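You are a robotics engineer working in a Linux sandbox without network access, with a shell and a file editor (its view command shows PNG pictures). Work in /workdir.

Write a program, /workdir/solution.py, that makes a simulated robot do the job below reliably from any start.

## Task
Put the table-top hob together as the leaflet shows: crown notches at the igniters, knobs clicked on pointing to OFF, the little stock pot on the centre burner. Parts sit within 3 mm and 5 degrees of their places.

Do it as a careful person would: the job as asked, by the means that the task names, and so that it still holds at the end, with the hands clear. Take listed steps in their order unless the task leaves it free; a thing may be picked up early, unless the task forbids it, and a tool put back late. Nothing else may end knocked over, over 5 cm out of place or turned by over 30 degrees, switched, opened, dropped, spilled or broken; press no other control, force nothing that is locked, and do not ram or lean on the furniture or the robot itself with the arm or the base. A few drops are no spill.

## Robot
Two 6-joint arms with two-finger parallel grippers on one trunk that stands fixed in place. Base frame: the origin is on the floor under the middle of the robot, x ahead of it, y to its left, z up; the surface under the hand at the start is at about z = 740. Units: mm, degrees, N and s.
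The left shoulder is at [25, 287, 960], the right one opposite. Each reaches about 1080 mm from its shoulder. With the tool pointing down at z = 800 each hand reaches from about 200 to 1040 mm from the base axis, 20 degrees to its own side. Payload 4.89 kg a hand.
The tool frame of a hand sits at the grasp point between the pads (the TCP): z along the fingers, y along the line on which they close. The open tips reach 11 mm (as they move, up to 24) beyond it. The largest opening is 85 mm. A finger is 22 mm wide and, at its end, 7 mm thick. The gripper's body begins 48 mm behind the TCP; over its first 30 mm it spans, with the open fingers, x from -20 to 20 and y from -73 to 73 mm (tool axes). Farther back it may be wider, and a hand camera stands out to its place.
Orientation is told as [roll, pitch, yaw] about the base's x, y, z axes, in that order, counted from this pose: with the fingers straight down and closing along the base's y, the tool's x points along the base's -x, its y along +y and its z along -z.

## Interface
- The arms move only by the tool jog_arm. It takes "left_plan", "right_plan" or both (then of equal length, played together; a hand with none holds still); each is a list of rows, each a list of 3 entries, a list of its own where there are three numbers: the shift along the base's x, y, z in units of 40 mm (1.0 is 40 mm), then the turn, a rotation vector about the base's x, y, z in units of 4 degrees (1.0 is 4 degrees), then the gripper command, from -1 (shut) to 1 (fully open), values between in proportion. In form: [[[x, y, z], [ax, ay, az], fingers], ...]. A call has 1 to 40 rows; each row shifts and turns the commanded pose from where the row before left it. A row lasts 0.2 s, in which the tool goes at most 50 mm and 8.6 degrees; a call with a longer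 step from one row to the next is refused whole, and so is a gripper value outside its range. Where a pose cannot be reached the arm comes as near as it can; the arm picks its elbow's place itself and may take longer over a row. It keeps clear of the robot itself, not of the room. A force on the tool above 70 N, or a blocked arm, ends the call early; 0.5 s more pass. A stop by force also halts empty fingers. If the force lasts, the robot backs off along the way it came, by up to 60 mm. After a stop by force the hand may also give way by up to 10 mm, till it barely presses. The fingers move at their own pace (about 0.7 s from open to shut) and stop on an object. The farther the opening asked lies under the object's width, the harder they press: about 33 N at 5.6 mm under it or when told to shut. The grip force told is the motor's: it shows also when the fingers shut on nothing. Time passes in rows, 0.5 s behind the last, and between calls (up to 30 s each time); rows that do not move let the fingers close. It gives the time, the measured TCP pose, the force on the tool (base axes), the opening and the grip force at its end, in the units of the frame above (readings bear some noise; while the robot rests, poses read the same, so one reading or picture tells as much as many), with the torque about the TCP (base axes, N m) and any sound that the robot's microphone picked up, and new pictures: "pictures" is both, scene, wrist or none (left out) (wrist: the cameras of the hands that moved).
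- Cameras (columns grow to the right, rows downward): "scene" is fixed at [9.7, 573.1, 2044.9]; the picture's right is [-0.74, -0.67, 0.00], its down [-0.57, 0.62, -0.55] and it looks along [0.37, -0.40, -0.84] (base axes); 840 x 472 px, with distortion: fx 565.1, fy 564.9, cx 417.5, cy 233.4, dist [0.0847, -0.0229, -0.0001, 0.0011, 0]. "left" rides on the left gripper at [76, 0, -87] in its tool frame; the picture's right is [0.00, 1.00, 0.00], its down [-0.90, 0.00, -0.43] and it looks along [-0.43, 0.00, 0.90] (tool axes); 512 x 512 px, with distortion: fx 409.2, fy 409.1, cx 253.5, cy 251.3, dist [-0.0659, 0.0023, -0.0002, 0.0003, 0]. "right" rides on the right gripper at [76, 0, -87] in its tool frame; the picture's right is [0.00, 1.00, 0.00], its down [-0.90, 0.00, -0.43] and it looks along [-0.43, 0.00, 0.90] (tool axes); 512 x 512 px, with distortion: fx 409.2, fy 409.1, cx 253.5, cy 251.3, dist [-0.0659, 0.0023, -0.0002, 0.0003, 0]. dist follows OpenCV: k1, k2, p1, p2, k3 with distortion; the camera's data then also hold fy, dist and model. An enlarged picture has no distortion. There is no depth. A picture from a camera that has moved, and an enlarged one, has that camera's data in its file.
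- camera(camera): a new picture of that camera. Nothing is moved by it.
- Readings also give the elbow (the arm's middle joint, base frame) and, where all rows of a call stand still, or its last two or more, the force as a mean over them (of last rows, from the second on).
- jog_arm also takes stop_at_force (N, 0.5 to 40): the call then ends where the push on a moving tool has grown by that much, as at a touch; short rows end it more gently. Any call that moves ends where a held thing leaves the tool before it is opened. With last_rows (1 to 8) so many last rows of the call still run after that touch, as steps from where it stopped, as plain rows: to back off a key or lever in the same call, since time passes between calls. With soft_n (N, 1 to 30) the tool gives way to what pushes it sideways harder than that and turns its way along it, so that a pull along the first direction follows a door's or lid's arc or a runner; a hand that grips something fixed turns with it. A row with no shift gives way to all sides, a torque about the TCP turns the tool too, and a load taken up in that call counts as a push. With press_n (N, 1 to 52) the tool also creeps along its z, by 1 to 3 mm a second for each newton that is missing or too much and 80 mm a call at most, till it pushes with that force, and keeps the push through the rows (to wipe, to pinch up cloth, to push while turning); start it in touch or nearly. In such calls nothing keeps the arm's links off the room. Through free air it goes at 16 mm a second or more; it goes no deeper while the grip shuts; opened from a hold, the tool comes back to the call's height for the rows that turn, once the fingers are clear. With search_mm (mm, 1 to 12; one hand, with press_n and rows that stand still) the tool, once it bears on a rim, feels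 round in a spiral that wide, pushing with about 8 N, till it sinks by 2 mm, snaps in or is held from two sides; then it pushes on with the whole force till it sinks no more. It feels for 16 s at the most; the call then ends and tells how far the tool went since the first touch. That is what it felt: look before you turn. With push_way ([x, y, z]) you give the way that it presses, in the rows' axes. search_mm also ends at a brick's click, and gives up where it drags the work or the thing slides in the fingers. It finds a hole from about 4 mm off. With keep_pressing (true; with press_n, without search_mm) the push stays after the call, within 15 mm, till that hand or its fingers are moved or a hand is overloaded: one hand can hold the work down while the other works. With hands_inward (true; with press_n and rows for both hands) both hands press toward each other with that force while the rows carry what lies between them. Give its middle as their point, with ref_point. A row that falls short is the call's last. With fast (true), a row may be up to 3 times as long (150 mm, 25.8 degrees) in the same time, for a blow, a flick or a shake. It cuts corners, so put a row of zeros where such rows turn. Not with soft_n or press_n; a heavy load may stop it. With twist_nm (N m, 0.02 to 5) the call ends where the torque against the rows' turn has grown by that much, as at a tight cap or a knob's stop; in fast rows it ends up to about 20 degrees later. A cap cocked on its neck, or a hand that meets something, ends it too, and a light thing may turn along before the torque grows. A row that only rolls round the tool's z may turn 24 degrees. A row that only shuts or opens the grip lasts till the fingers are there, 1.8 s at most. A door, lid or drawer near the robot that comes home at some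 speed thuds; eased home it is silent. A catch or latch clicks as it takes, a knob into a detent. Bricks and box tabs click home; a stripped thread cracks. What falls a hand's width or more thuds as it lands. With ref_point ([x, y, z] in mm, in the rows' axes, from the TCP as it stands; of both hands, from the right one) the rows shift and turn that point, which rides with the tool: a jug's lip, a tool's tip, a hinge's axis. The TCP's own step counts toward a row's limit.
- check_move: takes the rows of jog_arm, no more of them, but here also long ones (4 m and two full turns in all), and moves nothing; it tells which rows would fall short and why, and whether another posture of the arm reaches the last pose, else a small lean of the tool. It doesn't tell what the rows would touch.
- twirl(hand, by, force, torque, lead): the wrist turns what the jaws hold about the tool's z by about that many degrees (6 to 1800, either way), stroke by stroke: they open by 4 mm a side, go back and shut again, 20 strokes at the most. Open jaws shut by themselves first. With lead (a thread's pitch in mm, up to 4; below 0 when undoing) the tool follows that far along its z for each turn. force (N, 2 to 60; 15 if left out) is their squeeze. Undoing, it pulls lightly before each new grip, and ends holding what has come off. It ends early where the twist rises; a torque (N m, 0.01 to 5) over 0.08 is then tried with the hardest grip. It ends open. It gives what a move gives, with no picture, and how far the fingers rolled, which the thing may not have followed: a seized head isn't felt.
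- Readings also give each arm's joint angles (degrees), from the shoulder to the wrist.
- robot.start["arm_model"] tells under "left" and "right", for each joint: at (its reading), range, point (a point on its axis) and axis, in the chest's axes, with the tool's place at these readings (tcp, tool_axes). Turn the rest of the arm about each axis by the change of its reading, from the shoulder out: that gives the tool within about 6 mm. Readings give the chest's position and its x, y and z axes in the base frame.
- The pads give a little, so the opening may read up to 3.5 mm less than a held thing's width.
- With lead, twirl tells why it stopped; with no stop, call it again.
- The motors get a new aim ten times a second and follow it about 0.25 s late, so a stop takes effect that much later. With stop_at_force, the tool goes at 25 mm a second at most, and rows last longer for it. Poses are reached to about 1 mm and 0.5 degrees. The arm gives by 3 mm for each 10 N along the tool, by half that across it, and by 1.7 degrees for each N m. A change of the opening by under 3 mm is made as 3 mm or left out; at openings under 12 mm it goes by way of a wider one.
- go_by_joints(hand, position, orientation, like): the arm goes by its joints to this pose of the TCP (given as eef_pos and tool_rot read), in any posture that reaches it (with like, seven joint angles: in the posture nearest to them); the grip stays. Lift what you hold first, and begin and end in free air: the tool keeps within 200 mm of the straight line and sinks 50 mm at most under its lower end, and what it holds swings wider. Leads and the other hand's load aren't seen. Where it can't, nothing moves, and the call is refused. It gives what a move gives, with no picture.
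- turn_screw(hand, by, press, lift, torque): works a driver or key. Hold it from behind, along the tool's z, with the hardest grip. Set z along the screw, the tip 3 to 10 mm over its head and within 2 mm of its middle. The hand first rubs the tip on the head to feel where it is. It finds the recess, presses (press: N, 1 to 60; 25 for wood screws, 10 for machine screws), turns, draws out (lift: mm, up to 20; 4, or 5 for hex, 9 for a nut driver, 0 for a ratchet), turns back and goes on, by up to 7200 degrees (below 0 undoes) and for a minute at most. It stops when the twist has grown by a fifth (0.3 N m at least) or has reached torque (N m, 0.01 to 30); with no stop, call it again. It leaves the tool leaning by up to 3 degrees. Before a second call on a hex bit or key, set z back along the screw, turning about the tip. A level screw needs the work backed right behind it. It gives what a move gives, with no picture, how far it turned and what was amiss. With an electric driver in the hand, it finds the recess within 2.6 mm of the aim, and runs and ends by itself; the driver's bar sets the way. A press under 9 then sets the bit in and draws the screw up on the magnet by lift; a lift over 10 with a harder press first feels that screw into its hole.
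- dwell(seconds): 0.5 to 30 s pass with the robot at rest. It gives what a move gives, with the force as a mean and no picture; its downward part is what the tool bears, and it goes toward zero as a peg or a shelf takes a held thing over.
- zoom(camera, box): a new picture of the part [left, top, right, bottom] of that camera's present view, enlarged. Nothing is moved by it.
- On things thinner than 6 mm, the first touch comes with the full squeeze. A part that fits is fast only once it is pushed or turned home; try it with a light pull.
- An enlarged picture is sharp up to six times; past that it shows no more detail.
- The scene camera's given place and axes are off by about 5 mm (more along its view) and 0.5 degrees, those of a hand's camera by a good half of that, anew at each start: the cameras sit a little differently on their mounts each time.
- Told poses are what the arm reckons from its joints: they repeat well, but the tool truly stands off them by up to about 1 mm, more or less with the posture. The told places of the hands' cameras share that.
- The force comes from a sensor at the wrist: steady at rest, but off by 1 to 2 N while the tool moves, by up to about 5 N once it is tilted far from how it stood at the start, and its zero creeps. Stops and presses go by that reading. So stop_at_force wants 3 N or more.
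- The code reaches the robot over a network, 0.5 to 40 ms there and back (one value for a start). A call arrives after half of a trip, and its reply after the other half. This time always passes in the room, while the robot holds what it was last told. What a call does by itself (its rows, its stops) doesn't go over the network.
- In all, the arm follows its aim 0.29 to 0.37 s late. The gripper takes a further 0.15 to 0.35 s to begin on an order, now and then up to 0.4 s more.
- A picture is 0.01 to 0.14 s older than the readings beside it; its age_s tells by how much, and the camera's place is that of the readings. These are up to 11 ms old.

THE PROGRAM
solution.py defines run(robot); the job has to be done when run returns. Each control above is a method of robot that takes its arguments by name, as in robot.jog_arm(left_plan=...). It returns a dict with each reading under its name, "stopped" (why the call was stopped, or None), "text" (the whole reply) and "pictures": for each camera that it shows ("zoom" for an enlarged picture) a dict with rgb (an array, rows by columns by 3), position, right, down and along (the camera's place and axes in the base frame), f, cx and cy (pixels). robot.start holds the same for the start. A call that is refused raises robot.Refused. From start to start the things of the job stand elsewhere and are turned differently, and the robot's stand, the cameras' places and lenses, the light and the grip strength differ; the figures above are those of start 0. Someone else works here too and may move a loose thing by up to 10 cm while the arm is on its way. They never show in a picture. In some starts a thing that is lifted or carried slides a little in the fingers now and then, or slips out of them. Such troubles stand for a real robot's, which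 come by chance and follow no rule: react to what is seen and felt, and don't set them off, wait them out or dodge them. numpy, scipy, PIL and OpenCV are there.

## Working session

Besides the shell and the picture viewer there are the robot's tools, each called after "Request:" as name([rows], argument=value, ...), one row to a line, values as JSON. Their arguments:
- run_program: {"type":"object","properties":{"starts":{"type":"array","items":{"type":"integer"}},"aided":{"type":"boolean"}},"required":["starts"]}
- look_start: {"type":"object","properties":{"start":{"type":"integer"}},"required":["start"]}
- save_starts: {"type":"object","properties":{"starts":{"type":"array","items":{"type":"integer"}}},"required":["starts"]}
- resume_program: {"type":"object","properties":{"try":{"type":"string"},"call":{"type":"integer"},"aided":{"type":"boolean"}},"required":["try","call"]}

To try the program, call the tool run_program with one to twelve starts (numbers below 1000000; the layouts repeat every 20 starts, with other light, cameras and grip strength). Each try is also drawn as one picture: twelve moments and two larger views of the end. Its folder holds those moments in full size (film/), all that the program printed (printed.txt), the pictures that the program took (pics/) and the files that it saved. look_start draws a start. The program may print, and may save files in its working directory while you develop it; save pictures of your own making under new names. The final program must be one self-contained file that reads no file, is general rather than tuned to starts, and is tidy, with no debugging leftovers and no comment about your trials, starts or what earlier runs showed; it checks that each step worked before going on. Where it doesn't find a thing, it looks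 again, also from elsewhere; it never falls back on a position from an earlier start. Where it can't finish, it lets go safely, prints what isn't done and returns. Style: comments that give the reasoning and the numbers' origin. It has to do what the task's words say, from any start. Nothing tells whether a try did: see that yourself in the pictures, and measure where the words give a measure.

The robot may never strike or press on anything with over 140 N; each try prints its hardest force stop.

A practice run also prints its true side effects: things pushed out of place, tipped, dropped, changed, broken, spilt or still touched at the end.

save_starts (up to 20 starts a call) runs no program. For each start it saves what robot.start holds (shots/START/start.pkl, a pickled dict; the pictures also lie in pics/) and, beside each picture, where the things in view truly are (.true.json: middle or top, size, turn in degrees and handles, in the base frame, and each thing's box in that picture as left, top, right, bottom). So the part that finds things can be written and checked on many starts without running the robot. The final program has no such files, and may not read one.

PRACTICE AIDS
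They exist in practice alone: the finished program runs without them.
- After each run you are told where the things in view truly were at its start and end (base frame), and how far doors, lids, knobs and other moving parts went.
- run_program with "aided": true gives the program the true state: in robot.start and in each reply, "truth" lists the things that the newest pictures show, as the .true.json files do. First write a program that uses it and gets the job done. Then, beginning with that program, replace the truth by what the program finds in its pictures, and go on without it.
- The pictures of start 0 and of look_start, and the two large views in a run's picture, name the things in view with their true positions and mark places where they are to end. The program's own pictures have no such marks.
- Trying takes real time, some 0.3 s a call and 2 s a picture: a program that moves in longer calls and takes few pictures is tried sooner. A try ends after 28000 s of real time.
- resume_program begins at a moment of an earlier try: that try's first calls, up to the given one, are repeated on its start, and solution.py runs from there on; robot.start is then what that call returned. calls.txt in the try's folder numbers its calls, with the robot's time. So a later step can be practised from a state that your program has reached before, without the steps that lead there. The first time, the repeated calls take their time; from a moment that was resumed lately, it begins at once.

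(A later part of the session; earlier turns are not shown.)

```bash
cd /workdir; cut -c1-230 runs/010_start0/log.txt | grep -v "fit locate" | head -150
```

```text
[1 2s]   jog right 9 {} [ 430.4 -561.2 1119.9] y0.1 t0.1 F [0.3, -0.2, -0.1] w 85.2 ["right joints allow a turn about the tool's z of: [210.0, -130.0]"]
[2 5s]   jog left 8 {} [ 518.6   70.  1225.2] y-0.0 t10.5 F [0.1, 0.2, -0.4] w 85.2 ["left joints allow a turn about the tool's z of: [190.0, -150.0]"]
[3 5s]   fit find_hob [3] [585.96  21.81 803.26] y0.0 t0.5 d [ 1.96 -0.19  0.26] [0.1 0.5 0. ] s0.92
[4 8s]   jog left 9 {} [-126.22  -84.53  204.34] y-24.8 t4.8 F [0.1, -0.2, 0.6] w 85.2 ["left joints allow a turn about the tool's z of: [180.0, -160.0]"]
[6 11s]   jog left 7 {} [-182.28   23.76  175.71] y-10.5 t20.3 F [0.3, -0.6, 1.0] w 85.2 ["left joints allow a turn about the tool's z of: [200.0, -150.0]"]
[8 14s]   jog left 14 {} [-99.1  -67.55 204.36] y55.2 t4.7 F [-0.3, 0.1, 0.2] w 85.2 ["left joints allow a turn about the tool's z of: [260.0, -80.0]"]
[10 18s]   jog left 13 {} [-58.8  139.95 219.93] y-0.1 t15.2 F [-0.1, 0.0, -0.4] w 85.2 ["left joints allow a turn about the tool's z of: [180.0, -160.0]"]
[12 22s]   jog left 17 {} [-60.36 200.31 197.5 ] y-85.0 t9.6 F [0.0, -0.4, 0.1] w 85.2 ["left joints allow a turn about the tool's z of: [90.0, -250.0]"]
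[14 25s]   jog left 12 {} [-17.45  29.02 216.53] y-140.0 t5.8 F [-0.2, 0.4, 0.4] w 85.2 ["left joints allow a turn about the tool's z of: [60.0, -290.0]"]
[15 25s]   fit calibrate [5, 7, 9, 11, 13, 15] [ 1.47 -1.53  0.13] y-0.0 t0.5 d [ 1.47 -1.53  0.13] [-0.1 -0.5 -0. ] s0.83
[15 25s]   fit calibrate [5, 7, 9, 11, 13, 15] [ 1.47 -1.54  0.14] y-0.0 t0.5 d [-0.01 -0.01  0.01] [ 0. -0.  0.] s0.83
[16 32s]   jog left 24 {} [-142.41   82.45   32.16] y-0.2 t0.5 F [0.0, -0.1, 0.5] w 0.0 ["left joints allow a turn about the tool's z of: [200.0, -150.0]"]
[17 35s]   jog left 14 {'stop_at_force': 3} [-143.11   82.13   21.85] y0.3 t0.5 F [-0.1, 0.0, 0.6] w 0.0 ["left joints allow a turn about the tool's z of: [200.0, -150.0]", "stopped in row 10 (left hand): the force on the tool cha
[18 36s]   jog left 2 {} [-144.3    82.61   63.64] y-0.2 t0.7 F [-0.3, -0.1, -0.2] w 0.0 ["left joints allow a turn about the tool's z of: [190.0, -150.0]"]
[18 36s]   fit calibrate [5, 7, 9, 11, 13, 15] [ 1.52 -1.5  -0.74] y0.0 t0.5 d [0.04 0.04 0.  ] [0.  0.1 0.1] s0.83
[18 36s] CAL left [587.48  20.32 802.51] [-0.    0.09  0.05] [-0.14 -1.34  1.47]
[19 40s]   jog left 15 {} [-157.5   539.92  316.65] y0.1 t0.2 F [-0.1, -0.1, 0.6] w 0.0 ["left joints allow a turn about the tool's z of: [130.0, -210.0]"]
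[20 45s]   jog right 19 {} [-125.42   85.89  205.3 ] y25.0 t4.4 F [-0.2, -0.7, -0.7] w 85.2 ["right joints allow a turn about the tool's z of: [150.0, -190.0]"]
[22 47s]   jog right 7 {} [-180.97  -23.16  176.71] y9.9 t19.9 F [-0.2, 0.3, 0.1] w 85.2 ["right joints allow a turn about the tool's z of: [140.0, -200.0]"]
[24 50s]   jog right 14 {} [-97.34  68.47 205.54] y-55.0 t4.5 F [0.0, -0.4, 0.2] w 85.2 ["right joints allow a turn about the tool's z of: [80.0, -270.0]"]
[26 54s]   jog right 13 {} [ -57.74 -139.57  220.8 ] y-0.2 t15.4 F [0.9, -0.2, -0.2] w 85.2 ["right joints allow a turn about the tool's z of: [160.0, -190.0]"]
[28 58s]   jog right 17 {} [ -58.96 -199.57  197.  ] y85.2 t9.2 F [0.1, -0.8, -1.1] w 85.2 ["right joints allow a turn about the tool's z of: [250.0, -90.0]"]
[30 61s]   jog right 12 {} [-15.34 -29.7  215.97] y139.9 t5.1 F [0.2, -0.3, -0.3] w 85.2 ["right joints allow a turn about the tool's z of: [280.0, -60.0]"]
[31 61s]   fit calibrate [21, 23, 25, 27, 29, 31] [0.   0.35 1.45] y0.0 t0.1 d [0.   0.35 1.45] [-0.  -0.1  0. ] s0.83
[31 61s]   fit calibrate [21, 23, 25, 27, 29, 31] [-0.    0.35  1.44] y0.0 t0.1 d [-0.    0.01 -0.01] [-0. -0. -0.] s0.83
[32 68s]   jog right 24 {} [-144.71  -83.19   36.07] y0.0 t0.2 F [0.1, -0.4, -0.2] w 0.0 ["right joints allow a turn about the tool's z of: [140.0, -200.0]"]
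[33 71s]   jog right 15 {'stop_at_force': 3} [-144.59  -83.19   24.47] y0.0 t0.2 F [-0.1, 0.0, 0.9] w 0.0 ["right joints allow a turn about the tool's z of: [140.0, -200.0]", "stopped in row 12 (right hand): the force on the tool 
[34 72s]   jog right 2 {} [-145.05  -83.29   65.77] y0.0 t0.5 F [0.3, -1.0, -0.5] w 0.0 ["right joints allow a turn about the tool's z of: [140.0, -200.0]"]
[34 72s]   fit calibrate [21, 23, 25, 27, 29, 31] [0.04 0.32 0.56] y-0.0 t0.1 d [ 0.04 -0.04  0.  ] [-0.   0.1 -0.1] s0.83
[34 72s] CAL right [587.52  20.63 803.07] [-0.06  0.07  0.02] [ 1.77 -0.46  4.07]
[34 72s] SURVEY [  0. 400. -54.] (220, 420)
[35 77s]   jog right 16 {} [-157.7  -580.41  316.54] y0.1 t0.6 F [0.2, 0.1, 0.0] w 0.0 ["right joints allow a turn about the tool's z of: [210.0, -130.0]"]
[36 80s]   jog left 8 {} [-22.11 391.01 254.91] y20.0 t15.3 F [0.2, 0.3, -0.5] w 85.2 ["left joints allow a turn about the tool's z of: [180.0, -170.0]"]
[55 89s]   jog left 23 {} [ 50.04 489.1  239.2 ] y-120.1 t0.8 F [0.0, -0.2, -0.2] w 85.2 ["left joints allow a turn about the tool's z of: [30.0, -310.0]"]
[56 89s]   refine big crown [38, 56] [-110.01  377.53  -53.82] y-0.0 t0.1 -> [-109.22  377.63  -54.04] y158.1 t0.9 s0.57
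[57 89s]   refine inner crown [39, 57] [122.5  414.96 -53.49] y-0.0 t0.1 -> [122.35 415.91 -54.45] y-0.0 t1.8 s0.51
[58 89s]   refine small crown [40, 58] [120.   412.46 -53.49] y-0.0 t0.1 -> [123.   415.83 -52.77] y-52.7 t3.1 s0.07
[59 89s]   refine ring cover [41, 59] [ 27.49 372.49 -53.65] y-0.0 t0.1 -> [ 26.93 373.51 -54.96] y-0.0 t1.8 s0.55
[60 89s]   refine inner cover [42, 60] [-127.51  375.04  -53.84] y-0.0 t0.1 -> [-127.93  380.82  -57.79] y-0.0 t1.8 s0.04
[61 89s]   refine medium cover [43, 61] [-107.51  380.03  -53.81] y-0.0 t0.1 -> [-104.04  381.64  -48.57] y-0.0 t4.6 s0.13
[62 89s]   refine small cover [44, 62] [-117.51  370.04  -53.84] y-0.0 t0.1 -> [-113.72  363.69  -50.68] y-0.3 t20.7 s0.09
[63 89s]   refine side grate [45, 63] [ -5.13 189.95   0.12] y-0.0 t0.1 -> [ -7.13 183.49  -3.11] y-0.0 t0.6 s0.42
[64 89s]   refine side grate [46, 64] [-100.13  189.98    0.  ] y-0.0 t0.1 -> [-100.09  183.43   -0.18] y-0.3 t1.4 s0.21
[65 89s]   refine centre grate [47, 65] [ 39.99 374.99 -53.63] y176.0 t0.1 -> [ 48.23 379.93 -61.01] y178.5 t1.1 s0.23
[66 89s]   refine bezel [48, 66] [-115.01  375.04  -53.83] y-0.0 t0.1 -> [-110.15  369.94  -53.45] y-0.0 t2.1 s0.01
[67 89s]   refine bezel [49, 67] [184.95 204.95 -62.63] y-0.0 t0.1 -> [179.63 206.33 -66.19] y-0.0 t2.3 s0.05
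[68 89s]   refine bezel [50, 68] [-115.    390.04  -53.81] y-0.0 t0.1 -> [-120.58  385.62  -47.85] y-0.0 t2.2 s0.01
[69 89s]   refine knob [51, 69] [122.51 417.46 -53.49] y120.0 t0.1 -> [122.87 416.75 -49.15] y136.9 t4.0 s0.23
[70 89s]   refine knob [52, 70] [112.5  412.46 -53.5 ] y150.0 t0.1 -> [125.27 416.9  -47.78] y1.4 t31.3 s0.22
[71 89s]   refine knob [53, 71] [-157.5   377.56  -62.88] y90.0 t0.1 -> [-161.84  375.63  -71.14] y-91.8 t3.8 s0.15
[72 89s]   refine pot [54, 72] [ 14.99 359.99 -53.68] y48.0 t0.1 -> [ 14.41 359.36 -60.4 ] y45.7 t0.6 s0.15
[72 89s]   FOUND big crown [-109.06  377.47  -54.08] y158.2 t0.1 s0.57
[72 89s]   FOUND ring cover [ 26.72 373.71 -54.42] y-0.0 t0.1 s0.55
[72 89s]   FOUND inner crown [122.48 415.56 -54.19] y-0.0 t0.1 s0.51
[72 89s] SURVEY [250. 400. -54.] (220, 420)
[73 104s]   jog left 25 {} [232.69 385.83 255.32] y40.2 t15.2 F [0.1, -0.1, -0.8] w 85.2 ["left joints allow a turn about the tool's z of: [200.0, -140.0]"]
[85 113s]   jog left 23 {} [266.95 499.94 238.48] y-99.9 t0.5 F [-0.2, 0.1, 0.1] w 85.2 ["left joints allow a turn about the tool's z of: [50.0, -290.0]"]
[86 113s]   refine inner cover [75, 86] [275.   352.5  -62.36] y-0.0 t0.1 -> [277.51 353.11 -62.32] y-0.0 t0.5 s0.80
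[87 113s]   refine medium cover [76, 87] [ 99.88 239.99   0.3 ] y-0.0 t0.1 -> [ 95.06 238.55   6.85] y-0.0 t0.8 s0.12
[88 113s]   refine small cover [77, 88] [104.88 244.99   0.31] y-0.0 t0.1 -> [100.76 242.43   7.83] y-0.0 t3.7 s0.14
[89 113s]   refine side grate [78, 89] [234.93 195.   -53.57] y-0.0 t0.1 -> [237.12 196.37 -54.22] y-0.1 t0.3 s0.79
[90 113s]   refine side grate [79, 90] [149.93 195.03 -53.68] y4.0 t0.1 -> [145.14 195.74 -54.8 ] y0.5 t0.5 s0.41
[91 113s]   refine centre grate [80, 91] [234.93 195.   -53.57] y-0.0 t0.1 -> [237.14 195.95 -54.92] y-0.0 t0.3 s0.35
[92 113s]   refine bezel [81, 92] [277.5  357.5  -62.35] y-0.0 t0.1 -> [278.75 355.99 -58.87] y-0.0 t6.4 s0.08
[93 113s]   refine bezel [82, 93] [ 99.88 237.49   0.3 ] y-0.0 t0.1 -> [103.38 243.62   6.39] y-0.0 t5.2 s0.16
[94 113s]   refine bezel [83, 94] [167.48 295.03 -62.56] y-0.0 t0.1 -> [170.69 291.01 -61.31] y-0.0 t1.4 s0.10
[95 113s]   refine pot [84, 95] [219.94 210.01 -53.58] y28.0 t0.1 -> [213.74 202.01 -56.29] y25.6 t1.1 s0.23
[95 113s]   FOUND inner cover [277.49 353.03 -62.33] y-0.0 t0.1 s0.80
[95 113s]   FOUND side grate [237.17 196.23 -54.29] y-0.0 t0.1 s0.79
[95 113s] SURVEY [240. 100. -54.] (220, 420)
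[96 123s]   jog left 28 {} [236.39  77.43 256.11] y80.0 t15.7 F [0.3, -0.2, -0.4] w 85.2 ["left joints allow a turn about the tool's z of: [260.0, -80.0]"]
[106 132s]   jog left 23 {} [189.35 187.46 237.96] y-60.1 t0.4 F [0.1, -0.6, 0.0] w 85.2 ["left joints allow a turn about the tool's z of: [120.0, -230.0]"]
[107 132s]   refine medium cover [98, 107] [ 117.44 -112.45  -63.04] y-0.0 t0.1 -> [ 119.83 -115.7   -62.46] y-0.0 t5.1 s0.18
[108 132s]   refine small cover [99, 108] [117.56 255.05 -62.66] y-0.0 t0.1 -> [122.78 255.8  -59.8 ] y-0.0 t3.5 s0.20
[109 132s]   refine side grate [100, 109] [234.97  20.   -53.75] y-0.0 t0.1 -> [236.77  21.32 -54.51] y0.2 t0.5 s0.78
[110 132s]   refine centre grate [101, 110] [235.02 175.   -53.59] y-0.0 t0.1 -> [236.62 172.17 -54.37] y-0.0 t0.7 s0.32
[111 132s]   refine bezel [102, 111] [ 79.94 109.99   0.14] y-0.0 t0.1 -> [ 78.61 112.12   1.94] y-0.0 t10.5 s0.13
[112 132s]   refine bezel [103, 112] [115.06 250.05 -62.67] y-0.0 t0.1 -> [119.88 255.56 -61.8 ] y-0.0 t3.6 s0.10
[113 132s]   refine bezel [104, 113] [ 19.89 -19.99  -0.06] y-0.0 t0.1 -> [ 18.55 -15.21  -7.16] y-0.0 t2.4 s0.14
[114 132s]   refine pot [105, 114] [229.97  20.   -53.76] y76.0 t0.1 -> [230.49  17.6  -49.6 ] y77.7 t0.4 s0.21
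[114 132s]   FOUND side grate [236.77  21.26 -54.43] y0.1 t0.1 s0.78
[114 132s] SURVEY [ 260. -300.  -54.] (220, 420)
[115 138s]   jog left 15 {} [-158.14  538.89  316.99] y-0.1 t0.3 F [0.3, 0.0, -0.1] w 85.2 ["left joints allow a turn about the tool's z of: [130.0, -210.0]"]
[116 142s]   jog right 15 {} [ 247.58 -279.78  254.55] y-59.9 t15.6 F [-0.6, -1.0, -0.4] w 85.2 ["right joints allow a turn about the tool's z of: [110.0, -230.0]"]
[130 150s]   jog right 23 {} [ 241.76 -401.66  238.72] y79.8 t0.5 F [0.2, 0.2, -0.1] w 85.2 ["right joints allow a turn about the tool's z of: [260.0, -80.0]"]
[131 150s]   refine medium crown [118, 131] [  82.46 -439.94  -54.42] y-0.0 t0.1 -> [  85.44 -442.35  -54.93] y-126.1 t12.2 s0.24
[132 150s]   refine small crown [119, 132] [  79.95 -444.94  -54.43] y-0.0 t0.1 -> [  80.09 -444.06  -54.78] y-113.3 t0.2 s0.84
[133 150s]   refine medium cover [120, 133] [ 107.49 -332.45  -54.28] y-0.0 t0.1 -> [ 104.27 -336.21  -58.82] y-0.0 t6.2 s0.15
[134 150s]   refine small cover [121, 134] [ 107.49 -332.45  -54.28] y-0.0 t0.1 -> [ 107.01 -332.95  -55.07] y-0.0 t0.2 s0.70
[135 150s]   refine centre grate [122, 135] [ 235.04 -174.99  -53.95] y-0.0 t0.1 -> [ 237.09 -174.62  -54.56] y-0.1 t0.3 s0.78
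[136 150s]   refine bezel [123, 136] [  74.95 -452.44  -54.44] y-0.0 t0.1 -> [  77.22 -448.21  -51.46] y-0.0 t4.8 s0.14
[137 150s]   refine bezel [124, 137] [ 309.99 -377.51  -63.07] y-0.0 t0.1 -> [ 305.11 -377.91  -67.5 ] y-0.0 t7.0 s0.14
[138 150s]   refine bezel [125, 138] [ 332.49 -380.01  -63.04] y-0.0 t0.1 -> [ 334.61 -382.    -67.82] y-0.0 t4.1 s0.11
[139 150s]   refine knob [126, 139] [  84.96 -439.94  -54.41] y150.0 t0.1 -> [  82.14 -443.06  -50.91] y14.7 t2.9 s0.27
[140 150s]   refine knob [127, 140] [  79.95 -452.44  -54.43] y-0.0 t0.1 -> [  79.08 -447.18  -56.  ] y3.5 t7.3 s0.26
[141 150s]   refine knob [128, 141] [  72.46 -439.94  -54.43] y90.0 t0.1 -> [  79.34 -443.73  -53.41] y14.4 t5.4 s0.26
[142 150s]   refine pot [129, 142] [ 289.97 -430.    -63.15] y176.0 t0.1 -> [ 291.7  -428.6   -63.44] y176.8 t0.1 s0.69
[142 150s]   FOUND small crown [  80.05 -444.07  -54.78] y-113.2 t0.1 s0.84
[142 150s]   FOUND centre grate [ 237.06 -174.77  -54.4 ] y0.1 t0.1 s0.78
[142 150s]   FOUND small cover [ 107.03 -332.93  -55.02] y-0.0 t0.1 s0.70
[142 150s]   FOUND pot [ 291.63 -428.53  -63.29] y176.8 t0.1 s0.69
[142 150s] SURVEY [ -20. -430.  -54.] (220, 420)
[143 162s]   jog right 18 {} [ -41.37 -422.58  255.15] y-19.9 t15.6 F [0.7, -0.7, -0.1] w 85.2 ["right joints allow a turn about the tool's z of: [170.0, -180.0]"]
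[153 168s]   jog right 23 {} [  30.32 -518.79  238.64] y119.5 t0.3 F [0.0, -0.6, -0.5] w 85.2 ["right joints allow a turn about the tool's z of: [310.0, -30.0]"]
[154 168s]   refine medium crown [145, 154] [  22.53 -332.51  -54.38] y-0.0 t0.1 -> [  22.34 -332.88  -54.67] y-129.9 t0.8 s0.67
[155 168s]   refine medium cover [146, 155] [ -80.03 -552.47  -63.74] y-0.0 t0.1 -> [ -80.4  -553.66  -64.48] y-0.0 t0.3 s0.80
[156 168s]   refine bezel [147, 156] [ -64.96 -309.99  -54.47] y-0.0 t0.1 -> [ -64.81 -310.89  -54.91] y-0.0 t0.2 s0.49
[157 168s]   refine bezel [148, 157] [  42.47 -557.51  -63.59] y-0.0 t0.1 -> [  42.81 -555.43  -63.75] y-0.0 t1.2 s0.41
[158 168s]   refine bezel [149, 158] [-189.95 -307.44  -63.62] y-0.0 t0.1 -> [-188.48 -308.98  -58.16] y0.6 t14.4 s0.46
[159 168s]   refine knob [150, 159] [-199.99 -442.43  -63.77] y-0.0 t0.1 -> [-198.84 -442.05  -64.66] y3.3 t0.4 s0.68
[160 168s]   refine knob [151, 160] [-137.48 -382.46  -54.63] y90.0 t0.1 -> [-137.68 -379.76  -54.56] y-75.2 t0.9 s0.64
[161 168s]   refine knob [152, 161] [-122.46 -302.47  -54.53] y60.0 t0.1 -> [-122.64 -304.53  -54.68] y76.5 t1.1 s0.69
[161 168s]   FOUND medium cover [ -80.42 -553.61  -64.43] y-0.0 t0.1 s0.80
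[161 168s]   FOUND knob [-122.6  -304.83  -54.67] y76.7 t0.1 s0.69
[161 168s]   FOUND knob [-198.91 -441.94  -64.58] y3.5 t0.1 s0.68
[161 168s]   FOUND medium crown [  22.5  -332.79  -54.6 ] y-130.0 t0.1 s0.67
[161 168s]   FOUND knob [-137.62 -379.98  -54.75] y-74.9 t0.1 s0.64
[161 168s]   FOUND bezel [ -64.78 -311.02  -54.76] y-0.0 t0.1 s0.49
[161 168s]   FOUND bezel [-188.48 -308.98  -58.16] y0.6 t14.4 s0.46
[161 168s] SURVEY [  0. 130.   9.] (220, 420)
[162 179s]   jog right 18 {} [-158.1  -582.11  316.83] y0.1 t0.1 F [0.4, -0.5, 0.0] w 85.2 ["right joints allow a turn about the tool's z of: [210.0, -130.0]"]
[163 182s]   jog left 13 {} [-22.27 137.74 318.75] y-19.6 t15.6 F [0.6, 0.9, -0.2] w 85.2 ["left joints allow a turn about the tool's z of: [170.0, -180.0]"]
[166 188s]   jog left 23 {} [ 51.52  41.34 302.94] y119.5 t0.4 F [0.1, 0.1, 0.0] w 85.2 ["left joints allow a turn about the tool's z of: [310.0, -30.0]"]
[167 188s]   refine bezel [165, 167] [  0.02 165.01   0.1 ] y-0.0 t0.1 -> [ -0.29 166.82  -2.24] y-0.0 t4.1 s0.32
[167 188s] SURVEY [   0. -130.    9.] (220, 420)
[168 192s]   jog left 18 {} [-156.64  539.99  316.49] y0.4 t0.2 F [0.3, -0.1, 0.0] w 85.2 ["left joints allow a turn about the tool's z of: [130.0, -210.0]"]
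[169 196s]   jog right 14 {} [ -21.36 -137.76  318.46] y20.3 t15.2 F [0.9, -0.9, -0.3] w 85.2 ["right joints allow a turn about the tool's z of: [170.0, -170.0]"]
[172 202s]   jog right 23 {} [ 50.69 -41.96 302.45] y-120.1 t0.8 F [-0.4, -0.5, -1.5] w 85.2 ["right joints allow a turn about the tool's z of: [30.0, -310.0]"]
[173 202s]   refine bezel [171, 173] [   2.5  -167.49   -0.24] y-0.0 t0.1 -> [   3.74 -166.85    5.47] y0.1 t12.8 s0.24
[173 202s] SURVEY [  0. 650. -54.] (220, 420)
[174 206s]   jog right 19 {} [-158.   -580.31  316.24] y-0.2 t0.4 F [0.4, 0.1, -0.4] w 85.2 ["right joints allow a turn about the tool's z of: [210.0, -130.0]"]
[175 209s]   jog left 10 {} [-17.73 635.11 255.16] y39.8 t15.3 F [0.3, -0.1, -0.1] w 85.2 ["left joints allow a turn about the tool's z of: [170.0, -170.0]"]
[178 215s]   jog left 23 {} [ 18.62 750.71 239.63] y-100.1 t0.7 F [0.5, -0.1, 0.4] w 85.2 ["left joints allow a turn about the tool's z of: [30.0, -320.0]"]
[179 215s]   refine bezel [177, 179] [ 42.56 815.   -62.18] y-0.0 t0.1 -> [ 43.99 816.47 -61.5 ] y-0.0 t3.4 s0.07
[179 215s] SURVEY [300. 650. -54.] (220, 420)
[180 223s]   jog left 38 {} [319.37 642.3  253.29] y160.0 t15.5 F [0.0, 0.0, 0.5] w 85.2 ["left joints allow a turn about the tool's z of: [300.0, -40.0]"]
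[183 229s]   jog left 23 {} [203.08 614.35 239.72] y20.2 t0.4 F [0.5, 0.0, 0.2] w 85.2 ["left joints allow a turn about the tool's z of: [160.0, -180.0]"]
[184 229s]   refine bezel [182, 184] [230.07 825.03 -61.93] y-0.0 t0.1 -> [230.88 824.69 -58.12] y-0.0 t3.2 s0.05
[184 229s] SURVEY [ 300. -520.  -54.] (220, 420)
[185 232s]   jog left 12 {} [-157.74  538.49  317.29] y0.1 t0.1 F [0.5, 0.5, 0.0] w 85.2 ["left joints allow a turn about the tool's z of: [130.0, -210.0]"]
[186 236s]   jog right 14 {} [ 286.33 -445.68  246.33] y-79.7 t5.4 F [-0.8, -1.2, 0.2] w 85.2 ["right joints allow a turn about the tool's z of: [100.0, -240.0]"]
[189 241s]   jog right 23 {} [ 286.59 -595.48  246.68] y79.8 t5.4 F [0.9, 0.5, 0.6] w 85.2 ["right joints allow a turn about the tool's z of: [270.0, -70.0]"]
[190 241s]   refine bezel [188, 190] [ 290.07 -327.49  -63.04] y-0.0 t0.1 -> [ 285.18 -328.55  -68.65] y-0.0 t1.8 s0.07
[190 241s] SURVEY [ -20. -600.  -54.] (220, 420)
[191 246s]   jog right 20 {} [ -37.62 -585.68  254.38] y-40.0 t15.7 F [0.5, -1.0, -1.1] w 85.2 ["right joints allow a turn about the tool's z of: [160.0, -180.0]"]
[194 252s]   jog right 23 {} [  -3.34 -701.68  238.51] y100.0 t0.2 F [0.2, -0.1, -0.4] w 85.2 ["right joints allow a turn about the tool's z of: [310.0, -30.0]"]
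[195 252s]   refine bezel [193, 195] [  42.53 -555.01  -63.59] y-0.0 t0.1 -> [  42.88 -555.13  -64.01] y-0.0 t0.9 s0.55
[195 252s]   FOUND bezel [  42.76 -555.15  -63.93] y-0.0 t0.1 s0.55
[195 252s] PLAN big crown -> big crown left [-109.06  377.47  -54.08] y158.2 t0.1 grip [-20.5   35.51  35.75] y-150.0 t0.0 turn 0 merit 18.5 cpu 2.5
[196 259s]   jog right 16 {} [-158.1  -580.21  316.44] y-0.0 t0.1 F [0.1, -0.4, -0.3] w 85.2 ["right joints allow a turn about the tool's z of: [210.0, -130.0]"]
```

```bash
cd /workdir; ls; ls runs | tail -5; wc -l src/*.py dev/hooks.py; cat src/a_geom.py src/b_parts.py
```

```text
all_truth.txt
dev
pics
runs
shots
solution.py
src
start0
009_start30
009_start33
009_start38
009_start39
010_start0
  195 src/a_geom.py
  245 src/b_parts.py
  159 src/c_vision.py
  160 src/d_arm.py
   93 src/e_find.py
  230 src/f_bench.py
  225 src/g_work.py
   81 dev/hooks.py
 1388 total
import collections
import contextlib
import copy
import functools

import cv2
import numpy as np
from scipy.spatial.transform import Rotation

# ---------------------------------------------------------------- poses (4 x 4 matrices)


def pose(at=(0, 0, 0), yaw=0.0, pitch=0.0, roll=0.0):
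    out = np.eye(4)
    out[:3, :3] = Rotation.from_euler("xyz", [roll, pitch, yaw], degrees=True).as_matrix()
    out[:3, 3] = at
    return out


def nudge(change):
    """The pose for a shift (mm) and a rotation vector (degrees), six numbers in all."""
    out = np.eye(4)
    out[:3, :3] = Rotation.from_rotvec(change[3:], degrees=True).as_matrix()
    out[:3, 3] = change[:3]
    return out


def shifted(where, by):
    """The pose moved along the base's axes."""
    return pose(by) @ where


def inverse(where):
    return np.linalg.inv(where)


def apply(where, points):
    return np.asarray(points, float) @ where[:3, :3].T + where[:3, 3]


def turn_between(start, end):
    return Rotation.from_matrix(end[:3, :3] @ start[:3, :3].T).as_rotvec(degrees=True)


def yaw_of(where):
    return np.degrees(np.arctan2(where[1, 0] - where[0, 1], where[0, 0] + where[1, 1]))


def tilt_of(where):
    return np.degrees(np.arccos(np.clip(where[2, 2], -1, 1)))


def wrap(angle, period=360.0):
    return (angle + period / 2) % period - period / 2


def apart(a, b):
    """Level distance between two poses."""
    return float(np.hypot(*(a[:2, 3] - b[:2, 3])))


def grid(*axes):
    return np.stack(np.meshgrid(*axes, indexing="ij"), -1).reshape(-1, len(axes)).astype(float)


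def span(reach, step):
    """Values from -reach to reach with zero among them."""
    count = int(round(reach / step))
    return np.arange(-count, count + 1) * step


# ---------------------------------------------------------------- shapes


class Shape:
    """A rigid thing: points on its sharp edges, solids that hide them, and the room it takes."""

    def __init__(self):
        self.points = np.zeros((0, 3))
        self.tangents = np.zeros((0, 3))
        self.solids = []  # functions that tell which points lie inside
        self.columns = []  # functions that tell how far points lie beside or over the thing
        self.radius = self.top = 0.0
        self.key = None  # the few edges that tell which way a nearly round thing is turned

    def edge(self, points, tangents):
        self.points = np.vstack([self.points, points])
        self.tangents = np.vstack([self.tangents, np.broadcast_to(tangents, np.shape(points))])
        return self

    def line(self, start, end, step=3.0):
        start, way = np.array(start, float), np.subtract(end, start)
        length = np.linalg.norm(way)
        count = max(2, int(length / step))
        return self.edge(start + np.outer((np.arange(count) + 0.5) / count, way), way / length)

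    def circle(self, radius, z, at=(0, 0), gap=0.0):
        """A level circle, left open by gap mm to either side of the +x direction."""
        count = int(np.clip(4 * radius, 32, 140))
        angle = (np.arange(count) + 0.5) * 2 * np.pi / count
        angle = angle[(np.cos(angle) < 0) | (radius * np.abs(np.sin(angle)) >= gap)]
        cos, sin, zero = np.cos(angle), np.sin(angle), 0 * angle
        return self.edge(np.c_[at[0] + radius * cos, at[1] + radius * sin, z + zero],
                         np.c_[-sin, cos, zero])

    def body(self, inside, column, radius, top):
        self.solids.append(inside)
        self.columns.append(column)
        self.radius, self.top = max(self.radius, radius), max(self.top, top)
        return self

    def lathe(self, outline, at=(0, 0)):
        """A turned solid with this (radius, height) outline."""
        outline = np.array(outline, float)
        mask = np.zeros(np.ceil(outline.max(0)[::-1] * 5).astype(int) + 2, np.uint8)
        cv2.fillPoly(mask, [np.round(outline * 5).astype(np.int32)], 1)
        mask = cv2.erode(mask, np.ones((3, 3), np.uint8))
        ends = np.stack([outline, np.roll(outline, 1, 0)])
        inner, (outer, top) = ends[..., 0].min(0), ends.max(0).T

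        def radius_of(points):
            return np.hypot(points[..., 0] - at[0], points[..., 1] - at[1])

        def inside(points):
            row = np.clip(np.round(points[..., 2] * 5), -1, mask.shape[0] - 1).astype(int)
            col = np.minimum(np.round(radius_of(points) * 5), mask.shape[1] - 1).astype(int)
            return mask[row, col] > 0

        def column(points):
            radius = radius_of(points)[:, None]
            return np.maximum(np.maximum(inner - radius, radius - outer), points[:, 2:] - top).min(1)

        return self.body(inside, column, np.hypot(*at) + outer.max(), top.max())

    def block(self, corner, other):
        low, high = np.minimum(corner, other), np.maximum(corner, other)
        return self.body(lambda p: ((p > low + 0.2) & (p < high - 0.2)).all(-1),
                         lambda p: np.maximum((low - p)[:, :2].max(1), (p - high).max(1)),
                         np.hypot(*np.maximum(-low, high)[:2]), high[2])

    def slab(self, corners, top):
        """A flat convex solid with these corners, listed anticlockwise."""
        sides = np.roll(corners, -1, 0) - corners
        normals = sides[:, ::-1] * [1, -1] / np.linalg.norm(sides, axis=1, keepdims=True)

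        def column(points):
            beside = (points[..., :2] @ normals.T - (normals * corners).sum(1)).max(-1)
            return np.maximum(beside, points[..., 2] - top)

        return self.body(lambda p: column(p) < -0.2, column, np.hypot(*corners.T).max(), top)

    def add(self, other, where=np.eye(4), edges=True):
        """Takes in another shape that stands upright at the given pose."""
        if edges:
            self.edge(apply(where, other.points), other.tangents @ where[:3, :3].T)
        back = inverse(where)
        for inside, column in zip(other.solids, other.columns):
            self.body(lambda p, test=inside: test(apply(back, p)),
                      lambda p, test=column: test(apply(back, p)),
                      other.radius + np.hypot(*where[:2, 3]), other.top + where[2, 3])
        return self

    def only(self, keep):
        """The same shape with some of its edge points."""
        other = copy.copy(self)
        other.points, other.tangents = self.points[keep], self.tangents[keep]
        return other

    def thinned(self, most):
        return self.only(np.linspace(0, len(self.points) - 1, min(most, len(self.points))).astype(int))

    def keyed(self, first):
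        self.key = self.only(slice(first, None))
        return self

    def seen_from(self, eye):
        """Which edge points have a free line of sight to the eye (given in the shape's frame)."""
        ways = eye - self.points
        ways /= np.linalg.norm(ways, axis=1, keepdims=True)
        rise = self.top - self.points[:, 2].min()
        steps = np.arange(0.6, 1.0 + rise / max(np.median(ways[:, 2]), 0.4), 0.8)
        rays = self.points[:, None] + ways[:, None] * steps[:, None]
        free = np.ones(len(ways), bool)
        for inside in self.solids:
            free[free] = ~inside(rays[free]).any(1)
        return free

    def gaps(self, points, most=30.0):
        """How far each point is from the thing. The hand comes from above, so overhangs count as solid."""
        gaps = np.full(len(points), most)
        near = np.flatnonzero((np.hypot(points[:, 0], points[:, 1]) < self.radius + most)
                              & (points[:, 2] < self.top + most))
        for column in self.columns if len(near) else ():
            gaps[near] = np.minimum(gaps[near], column(points[near]))
        return gaps


# ---------------------------------------------------------------- the kit
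# All sizes are mm, measured in enlarged hand-camera pictures. A part's frame lies in the middle of
# its foot, with z up and x toward its notch or pointer. The hob's frame lies on its plate at the
# centre burner, with x toward the igniters and y toward the small burner.

TABLE = 740.0
TRAY = 9.0  # the felt lies this far over the table
PLATE = 63.0  # and the hob's plate this far
PITCH = 167.0  # from burner to burner, and from spindle to spindle
PANEL = -145.0  # x of the spindles
NOTCH = 5.3  # half the width of a crown's notch


def cup(radius, bore, height, at=(0, 0)):
    """A burner's cup: a tube with a 4 x 3 mm cone at its foot and a 1 mm lead-in."""
    rims = [(radius + 4, 0), (radius, 3.1), (radius, height), (bore + 1, height), (bore, height - 1)]
    shape = Shape().lathe(rims + [(bore, 0)], at)
    for r, z in rims:
        shape.circle(r, z, at)
    return shape


def collar():
    """The black collar with the spindle on it."""
    rims = [(11.95, 0), (11.95, 7.8), (11, 8.8), (2, 19)]
    shape = Shape().lathe([(0, 0)] + rims[:3] + [(3, 8.8), (3, 17.5), (2, 19), (0, 19)])
    for r, z in rims:
        shape.circle(r, z)
    return shape


def bar(shape, corner, other, lower_edges=True, step=4.0):
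    """Adds a level bar and its long edges."""
    (x0, y0, z0), (x1, y1, z1) = corner, other
    for z in (z0, z1) if lower_edges else (z1,):
        if abs(x1 - x0) > abs(y1 - y0):
            shape.line((x0, y0, z), (x1, y0, z), step).line((x0, y1, z), (x1, y1, z), step)
        else:
            shape.line((x0, y0, z), (x0, y1, z), step).line((x1, y0, z), (x1, y1, z), step)
    return shape.block(corner, other)


CUPS = {"small": (19, 14, 10, (0, PITCH)), "medium": (24, 19, 10, (0, -PITCH)),
        "big": (45, 40, 10, (0, 0)), "inner": (14, 9, 15, (0, 0))}
RAILS = [((-105, -250, 0), (-101.3, 250, 6)), ((101, -250, 0), (112, 250, 6))] + [
    ((-101, side * inner, 0), (101, side * outer, 6))
    for side in (-1, 1) for inner, outer in ((91, 94.8), (238.6, 250))]
SPINDLES = [pose((PANEL, side * PITCH, 0)) for side in (1, 0, -1)]


def hob_shape():
    shape = Shape().block((-177.5, -250, -PLATE), (112, 250, 0))
    for name, (radius, _, _, (x, y)) in CUPS.items():
        shape.add(cup(*CUPS[name]))
        if name != "inner":
            shape.lathe([(0, 0), (2.5, 0), (2.5, 18.5), (0, 18.5)], (x + radius + 6, y))  # the igniter
    for where in SPINDLES:
        shape.add(collar(), where)
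    for rail in RAILS:
        bar(shape, *rail, step=10.0)
    return shape.line((-177.5, -245, 0), (-177.5, 245, 0), 8.0)


def leaflet_shape():
    """The room to leave for the leaflet, which leans back by 30 degrees behind the grates."""
    shape = Shape()
    for rise in range(0, 300, 50):
        shape.block((365 + 0.55 * rise, -260, -PLATE), (600, 260, rise + 50 - PLATE))
    return shape


def crown_shape(spigot, bore, head, skirt=None, recess=None):
    """A 19 mm high crown: 6 mm of spigot, then the skirt with its notch, then the head."""
    mouth = recess or bore
    outer = [(skirt, 5.8), (skirt, 8), (head, 9.2)] if skirt else [(head, 6)]
    top = [(head - 0.15, 18.8), (mouth + 1, 19), (mouth, 18)]
    floor = [(recess, 10), (bore, 10)] if recess else []
    shape = Shape().lathe([(bore, 0), (spigot, 0), (spigot, 6)] + outer + top + floor)
    for r, z in outer:
        shape.circle(r, z, gap=NOTCH + 0.5 if skirt else 0)
    for r, z in top + floor[1:] + [(bore, 0)]:
        shape.circle(r, z)
    first = len(shape.points)
    for y in (-NOTCH, NOTCH) if skirt else ():
        shape.line((np.sqrt(head**2 - y**2) + 0.7, y, 9), (np.sqrt(skirt**2 - y**2) - 0.3, y, 8), 0.4)
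    return shape.keyed(first) if skirt else shape


def cover_shape(radius, spigot, hole=0.0):
    """A cover: 6 mm of spigot under a slightly domed disc."""
    rims = [(radius - 0.15, 5.9), (radius, 10.7)] + ([(hole, 10.9), (hole, 0.4)] if hole else [])
    shape = Shape().lathe([(hole, 0), (spigot, 0), (spigot, 6)] + rims[:2] + [(hole, 11.2)])
    for r, z in rims:
        shape.circle(r, z)
    return shape


def bezel_shape():
    rims = [(22.5, 0), (22.45, 6.4), (21, 8), (12.45, 8), (12.45, 0.9)]
    shape = Shape().lathe(rims)
    for r, z in rims:
        shape.circle(r, z)
    return shape


def knob_shape():
    """A ribbed drum under a blade, whose +x half bears the dark pointer."""
    rims = [(18, 1), (18, 13), (15, 18)]
    shape = Shape().lathe([(0, 0), (17, 0)] + rims + [(0, 18)]).block((-17, -5, 17), (17, 5, 30))
    for r, z in rims:
        shape.circle(r, z)
    for angle in np.arange(16) * 22.5:
        rib = pose(yaw=angle)
        shape.edge(apply(rib, [(19, 0, 13)]), rib[:3, 1])
    for side in (-1, 1):
        shape.line((-15, side * 5, 29), (15, side * 5, 29), 1.5)
        shape.line((side * 16.9, -4, 29), (side * 16.9, 4, 29), 1.0)
        shape.line((-13, side * 5, 18), (13, side * 5, 18), 2.0)
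    mark = [(1, -1.8, 30.5), (15.3, -1.8, 30.5), (15.3, 1.8, 30.5), (1, 1.8, 30.5)]
    first = len(shape.points)
    for start, end in zip(mark, mark[1:] + mark[:1]):
        shape.line(start, end, 0.7)
    return shape.keyed(first)


def grate_bars(half, tip):
    """The frame's four bars and the four raised fingers, as pairs of corners."""
    frame, fingers = [], []
    for s in (-1, 1):
        frame += [((-98.7, s * (half - 7.3), 13.5), (98.7, s * (half - 0.2), 22.4)),
                  ((s * 91.5, 7.3 - half, 13.5), (s * 98.7, half - 7.3, 22.4))]
        fingers += [((s * tip, -3.1, 38), (s * 93.7, 3.1, 44.5)),
                    ((-3.1, s * tip, 38), (3.1, s * (half - 4.8), 44.5))]
    return frame, fingers


def grate_shape(half, tip, ringed):
    shape = Shape()
    frame, fingers = grate_bars(half, tip)
    for corners in frame:
        bar(shape, *corners)
    for corners in fingers:
        bar(shape, *corners, lower_edges=False, step=2.5)
    for s in (-tip, tip):
        shape.line((s, -2, 44.5), (s, 2, 44.5), 1.0).line((-2, s, 44.5), (2, s, 44.5), 1.0)
    if ringed:
        rims = [(66.2, 32.8), (72.3, 32.8), (72.3, 41.1), (66.2, 41.1)]
        shape.lathe(rims)
        for r, z in rims:
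            shape.circle(r, z)
    return shape


def pot_shape():
    """Edges only at the rim, the floor and the handles: the wall mirrors the room."""
    rims = [(74.8, 3.4), (78.7, 124.8), (73.4, 121.9), (72, 4)]
    shape = Shape().lathe([(0, 0), (72, 0), (74.7, 3.4), (74.7, 120), (78.6, 124.8), (77, 126),
                           (73.4, 121.9), (73.4, 4), (0, 2)])
    for r, z in rims:
        shape.circle(r, z)
    for side in (-1, 1):
        shape.block((-16, side * 103, 108), (16, side * 109, 114))
        for x in (-28, 28):
            shape.block((x - 3, side * 72, 101), (x + 3, side * 98, 107))
        for edge in (-3.4, 3.4):
            shape.line((-13, side * 106 + edge, 111), (13, side * 106 + edge, 111), 1.5)
            for x in (-28, 28):
                shape.line((x + edge, side * 80, 103), (x + edge, side * 93, 104.5), 1.5)
    return shape


class Kind:
    """A sort of part.

    period is the turn after which it looks the same (0 for any). The fingers take it where it is
    width thick, with their tips at one of the spots, which may be swung round its axis by each of
    the yaws. Its colour shows from above on the circle skin (radius, height).
    """

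    def __init__(self, name, shape, period, width, spots, yaws=range(0, 360, 15), colour=None, skin=None):
        self.name, self.shape, self.period, self.colour = name, shape, period, colour
        self.width, self.spots, self.yaws = width, spots, yaws
        self.skin = Shape().circle(*skin).points if skin else None
        self.large = shape.radius > 80


def either_side(radius, z):
    return [(0, radius, z), (0, -radius, z)]


def along_finger(radius):
    """On a grate's raised finger, right at its tip, where the weight has the least leverage."""
    return [(-radius, 0, 32), (radius, 0, 32)]


# The tips stay 2 mm over a crown's skirt. On the inner crown and the two middle covers they stay
# high, so that the fingers clear what is already there.
BIG_CROWN = Kind("big crown", crown_shape(39, 34, 49, 56), 360, 16, either_side(41, 11.5),
                 colour="brass", skin=(42, 19))
INNER_CROWN = Kind("inner crown", crown_shape(8, 4.5, 16.5, recess=11), 0, 33.2, [(0, 0, 10.5)],
                   colour="brass", skin=(14, 19))
MEDIUM_CROWN = Kind("medium crown", crown_shape(18, 14.5, 26.9, 32.5, 21), 360, 53.6, [(0, 0, 11.5)],
                    colour="brass", skin=(24.5, 19))
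SMALL_CROWN = Kind("small crown", crown_shape(13, 9.5, 21.9, 29, 16), 360, 43.6, [(0, 0, 11.5)],
                   colour="brass", skin=(19.5, 19))
RING_COVER = Kind("ring cover", cover_shape(51, 33, 30), 0, 22, either_side(40, 5.8),
                  colour="black", skin=(42, 11))
INNER_COVER = Kind("inner cover", cover_shape(19, 10), 0, 38, [(0, 0, 6)], colour="black", skin=(14, 11))
MEDIUM_COVER = Kind("medium cover", cover_shape(29, 20), 0, 57.6, [(0, 0, 4)], colour="black", skin=(24, 11))
SMALL_COVER = Kind("small cover", cover_shape(24, 15), 0, 48, [(0, 0, 4)], colour="black", skin=(19, 11))
CENTRE_GRATE = Kind("centre grate", grate_shape(89, 37.4, True), 180, 6.5, along_finger(48), range(0, 360, 90))
SIDE_GRATE = Kind("side grate", grate_shape(70, 34.3, False), 180, 6.5, along_finger(45), range(0, 360, 90))
BEZEL = Kind("bezel", bezel_shape(), 0, 45.4, [(0, 0, 2)], colour="steel", skin=(17, 8))
KNOB = Kind("knob", knob_shape(), 360, 10, [(0, 0, 19.5)], (0, 180), "brass", (12, 20))
POT = Kind("pot", pot_shape(), 180, 5, either_side(75.5, 100),
           [side + swing for side in (90, 270) for swing in range(-40, 41, 20)])


class Seat:
    """Where a part belongs on the hob, and the landmark under it that shows the exact spot."""

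    def __init__(self, name, kind, x, y, z, *landmarks):
        self.name, self.kind, self.at = name, kind, pose((x, y, z))
        self.landmark = Shape() if landmarks else None
        for shape, height in landmarks:
            self.landmark.add(shape, pose((0, 0, height - z)))
        self.thing = None


def seats():
    """In the leaflet's order. A spigot sinks 6 mm into the cup or crown under it."""
    crowns, covers = [], []
    for size, crown, cover in (("big", BIG_CROWN, RING_COVER), ("inner", INNER_CROWN, INNER_COVER),
                               ("medium", MEDIUM_CROWN, MEDIUM_COVER), ("small", SMALL_CROWN, SMALL_COVER)):
        radius, bore, height, (x, y) = CUPS[size]
        crowns.append(Seat(crown.name, crown, x, y, height - 6, (cup(radius, bore, height), 0)))
        covers.append(Seat(cover.name, cover, x, y, height + 7, (crown.shape, height - 6)))
    sides = (("left", PITCH), ("middle", 0), ("right", -PITCH))
    return (crowns + covers
            + [Seat(side + " grate", SIDE_GRATE if y else CENTRE_GRATE, 0, y, 0) for side, y in sides]
            + [Seat(side + " bezel", BEZEL, PANEL, y, 0, (collar(), 0)) for side, y in sides]
            + [Seat(side + " knob", KNOB, PANEL, y, 9, (collar(), 0), (BEZEL.shape, 0)) for side, y in sides]
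            + [Seat("pot", POT, 0, 0, 45)])
```

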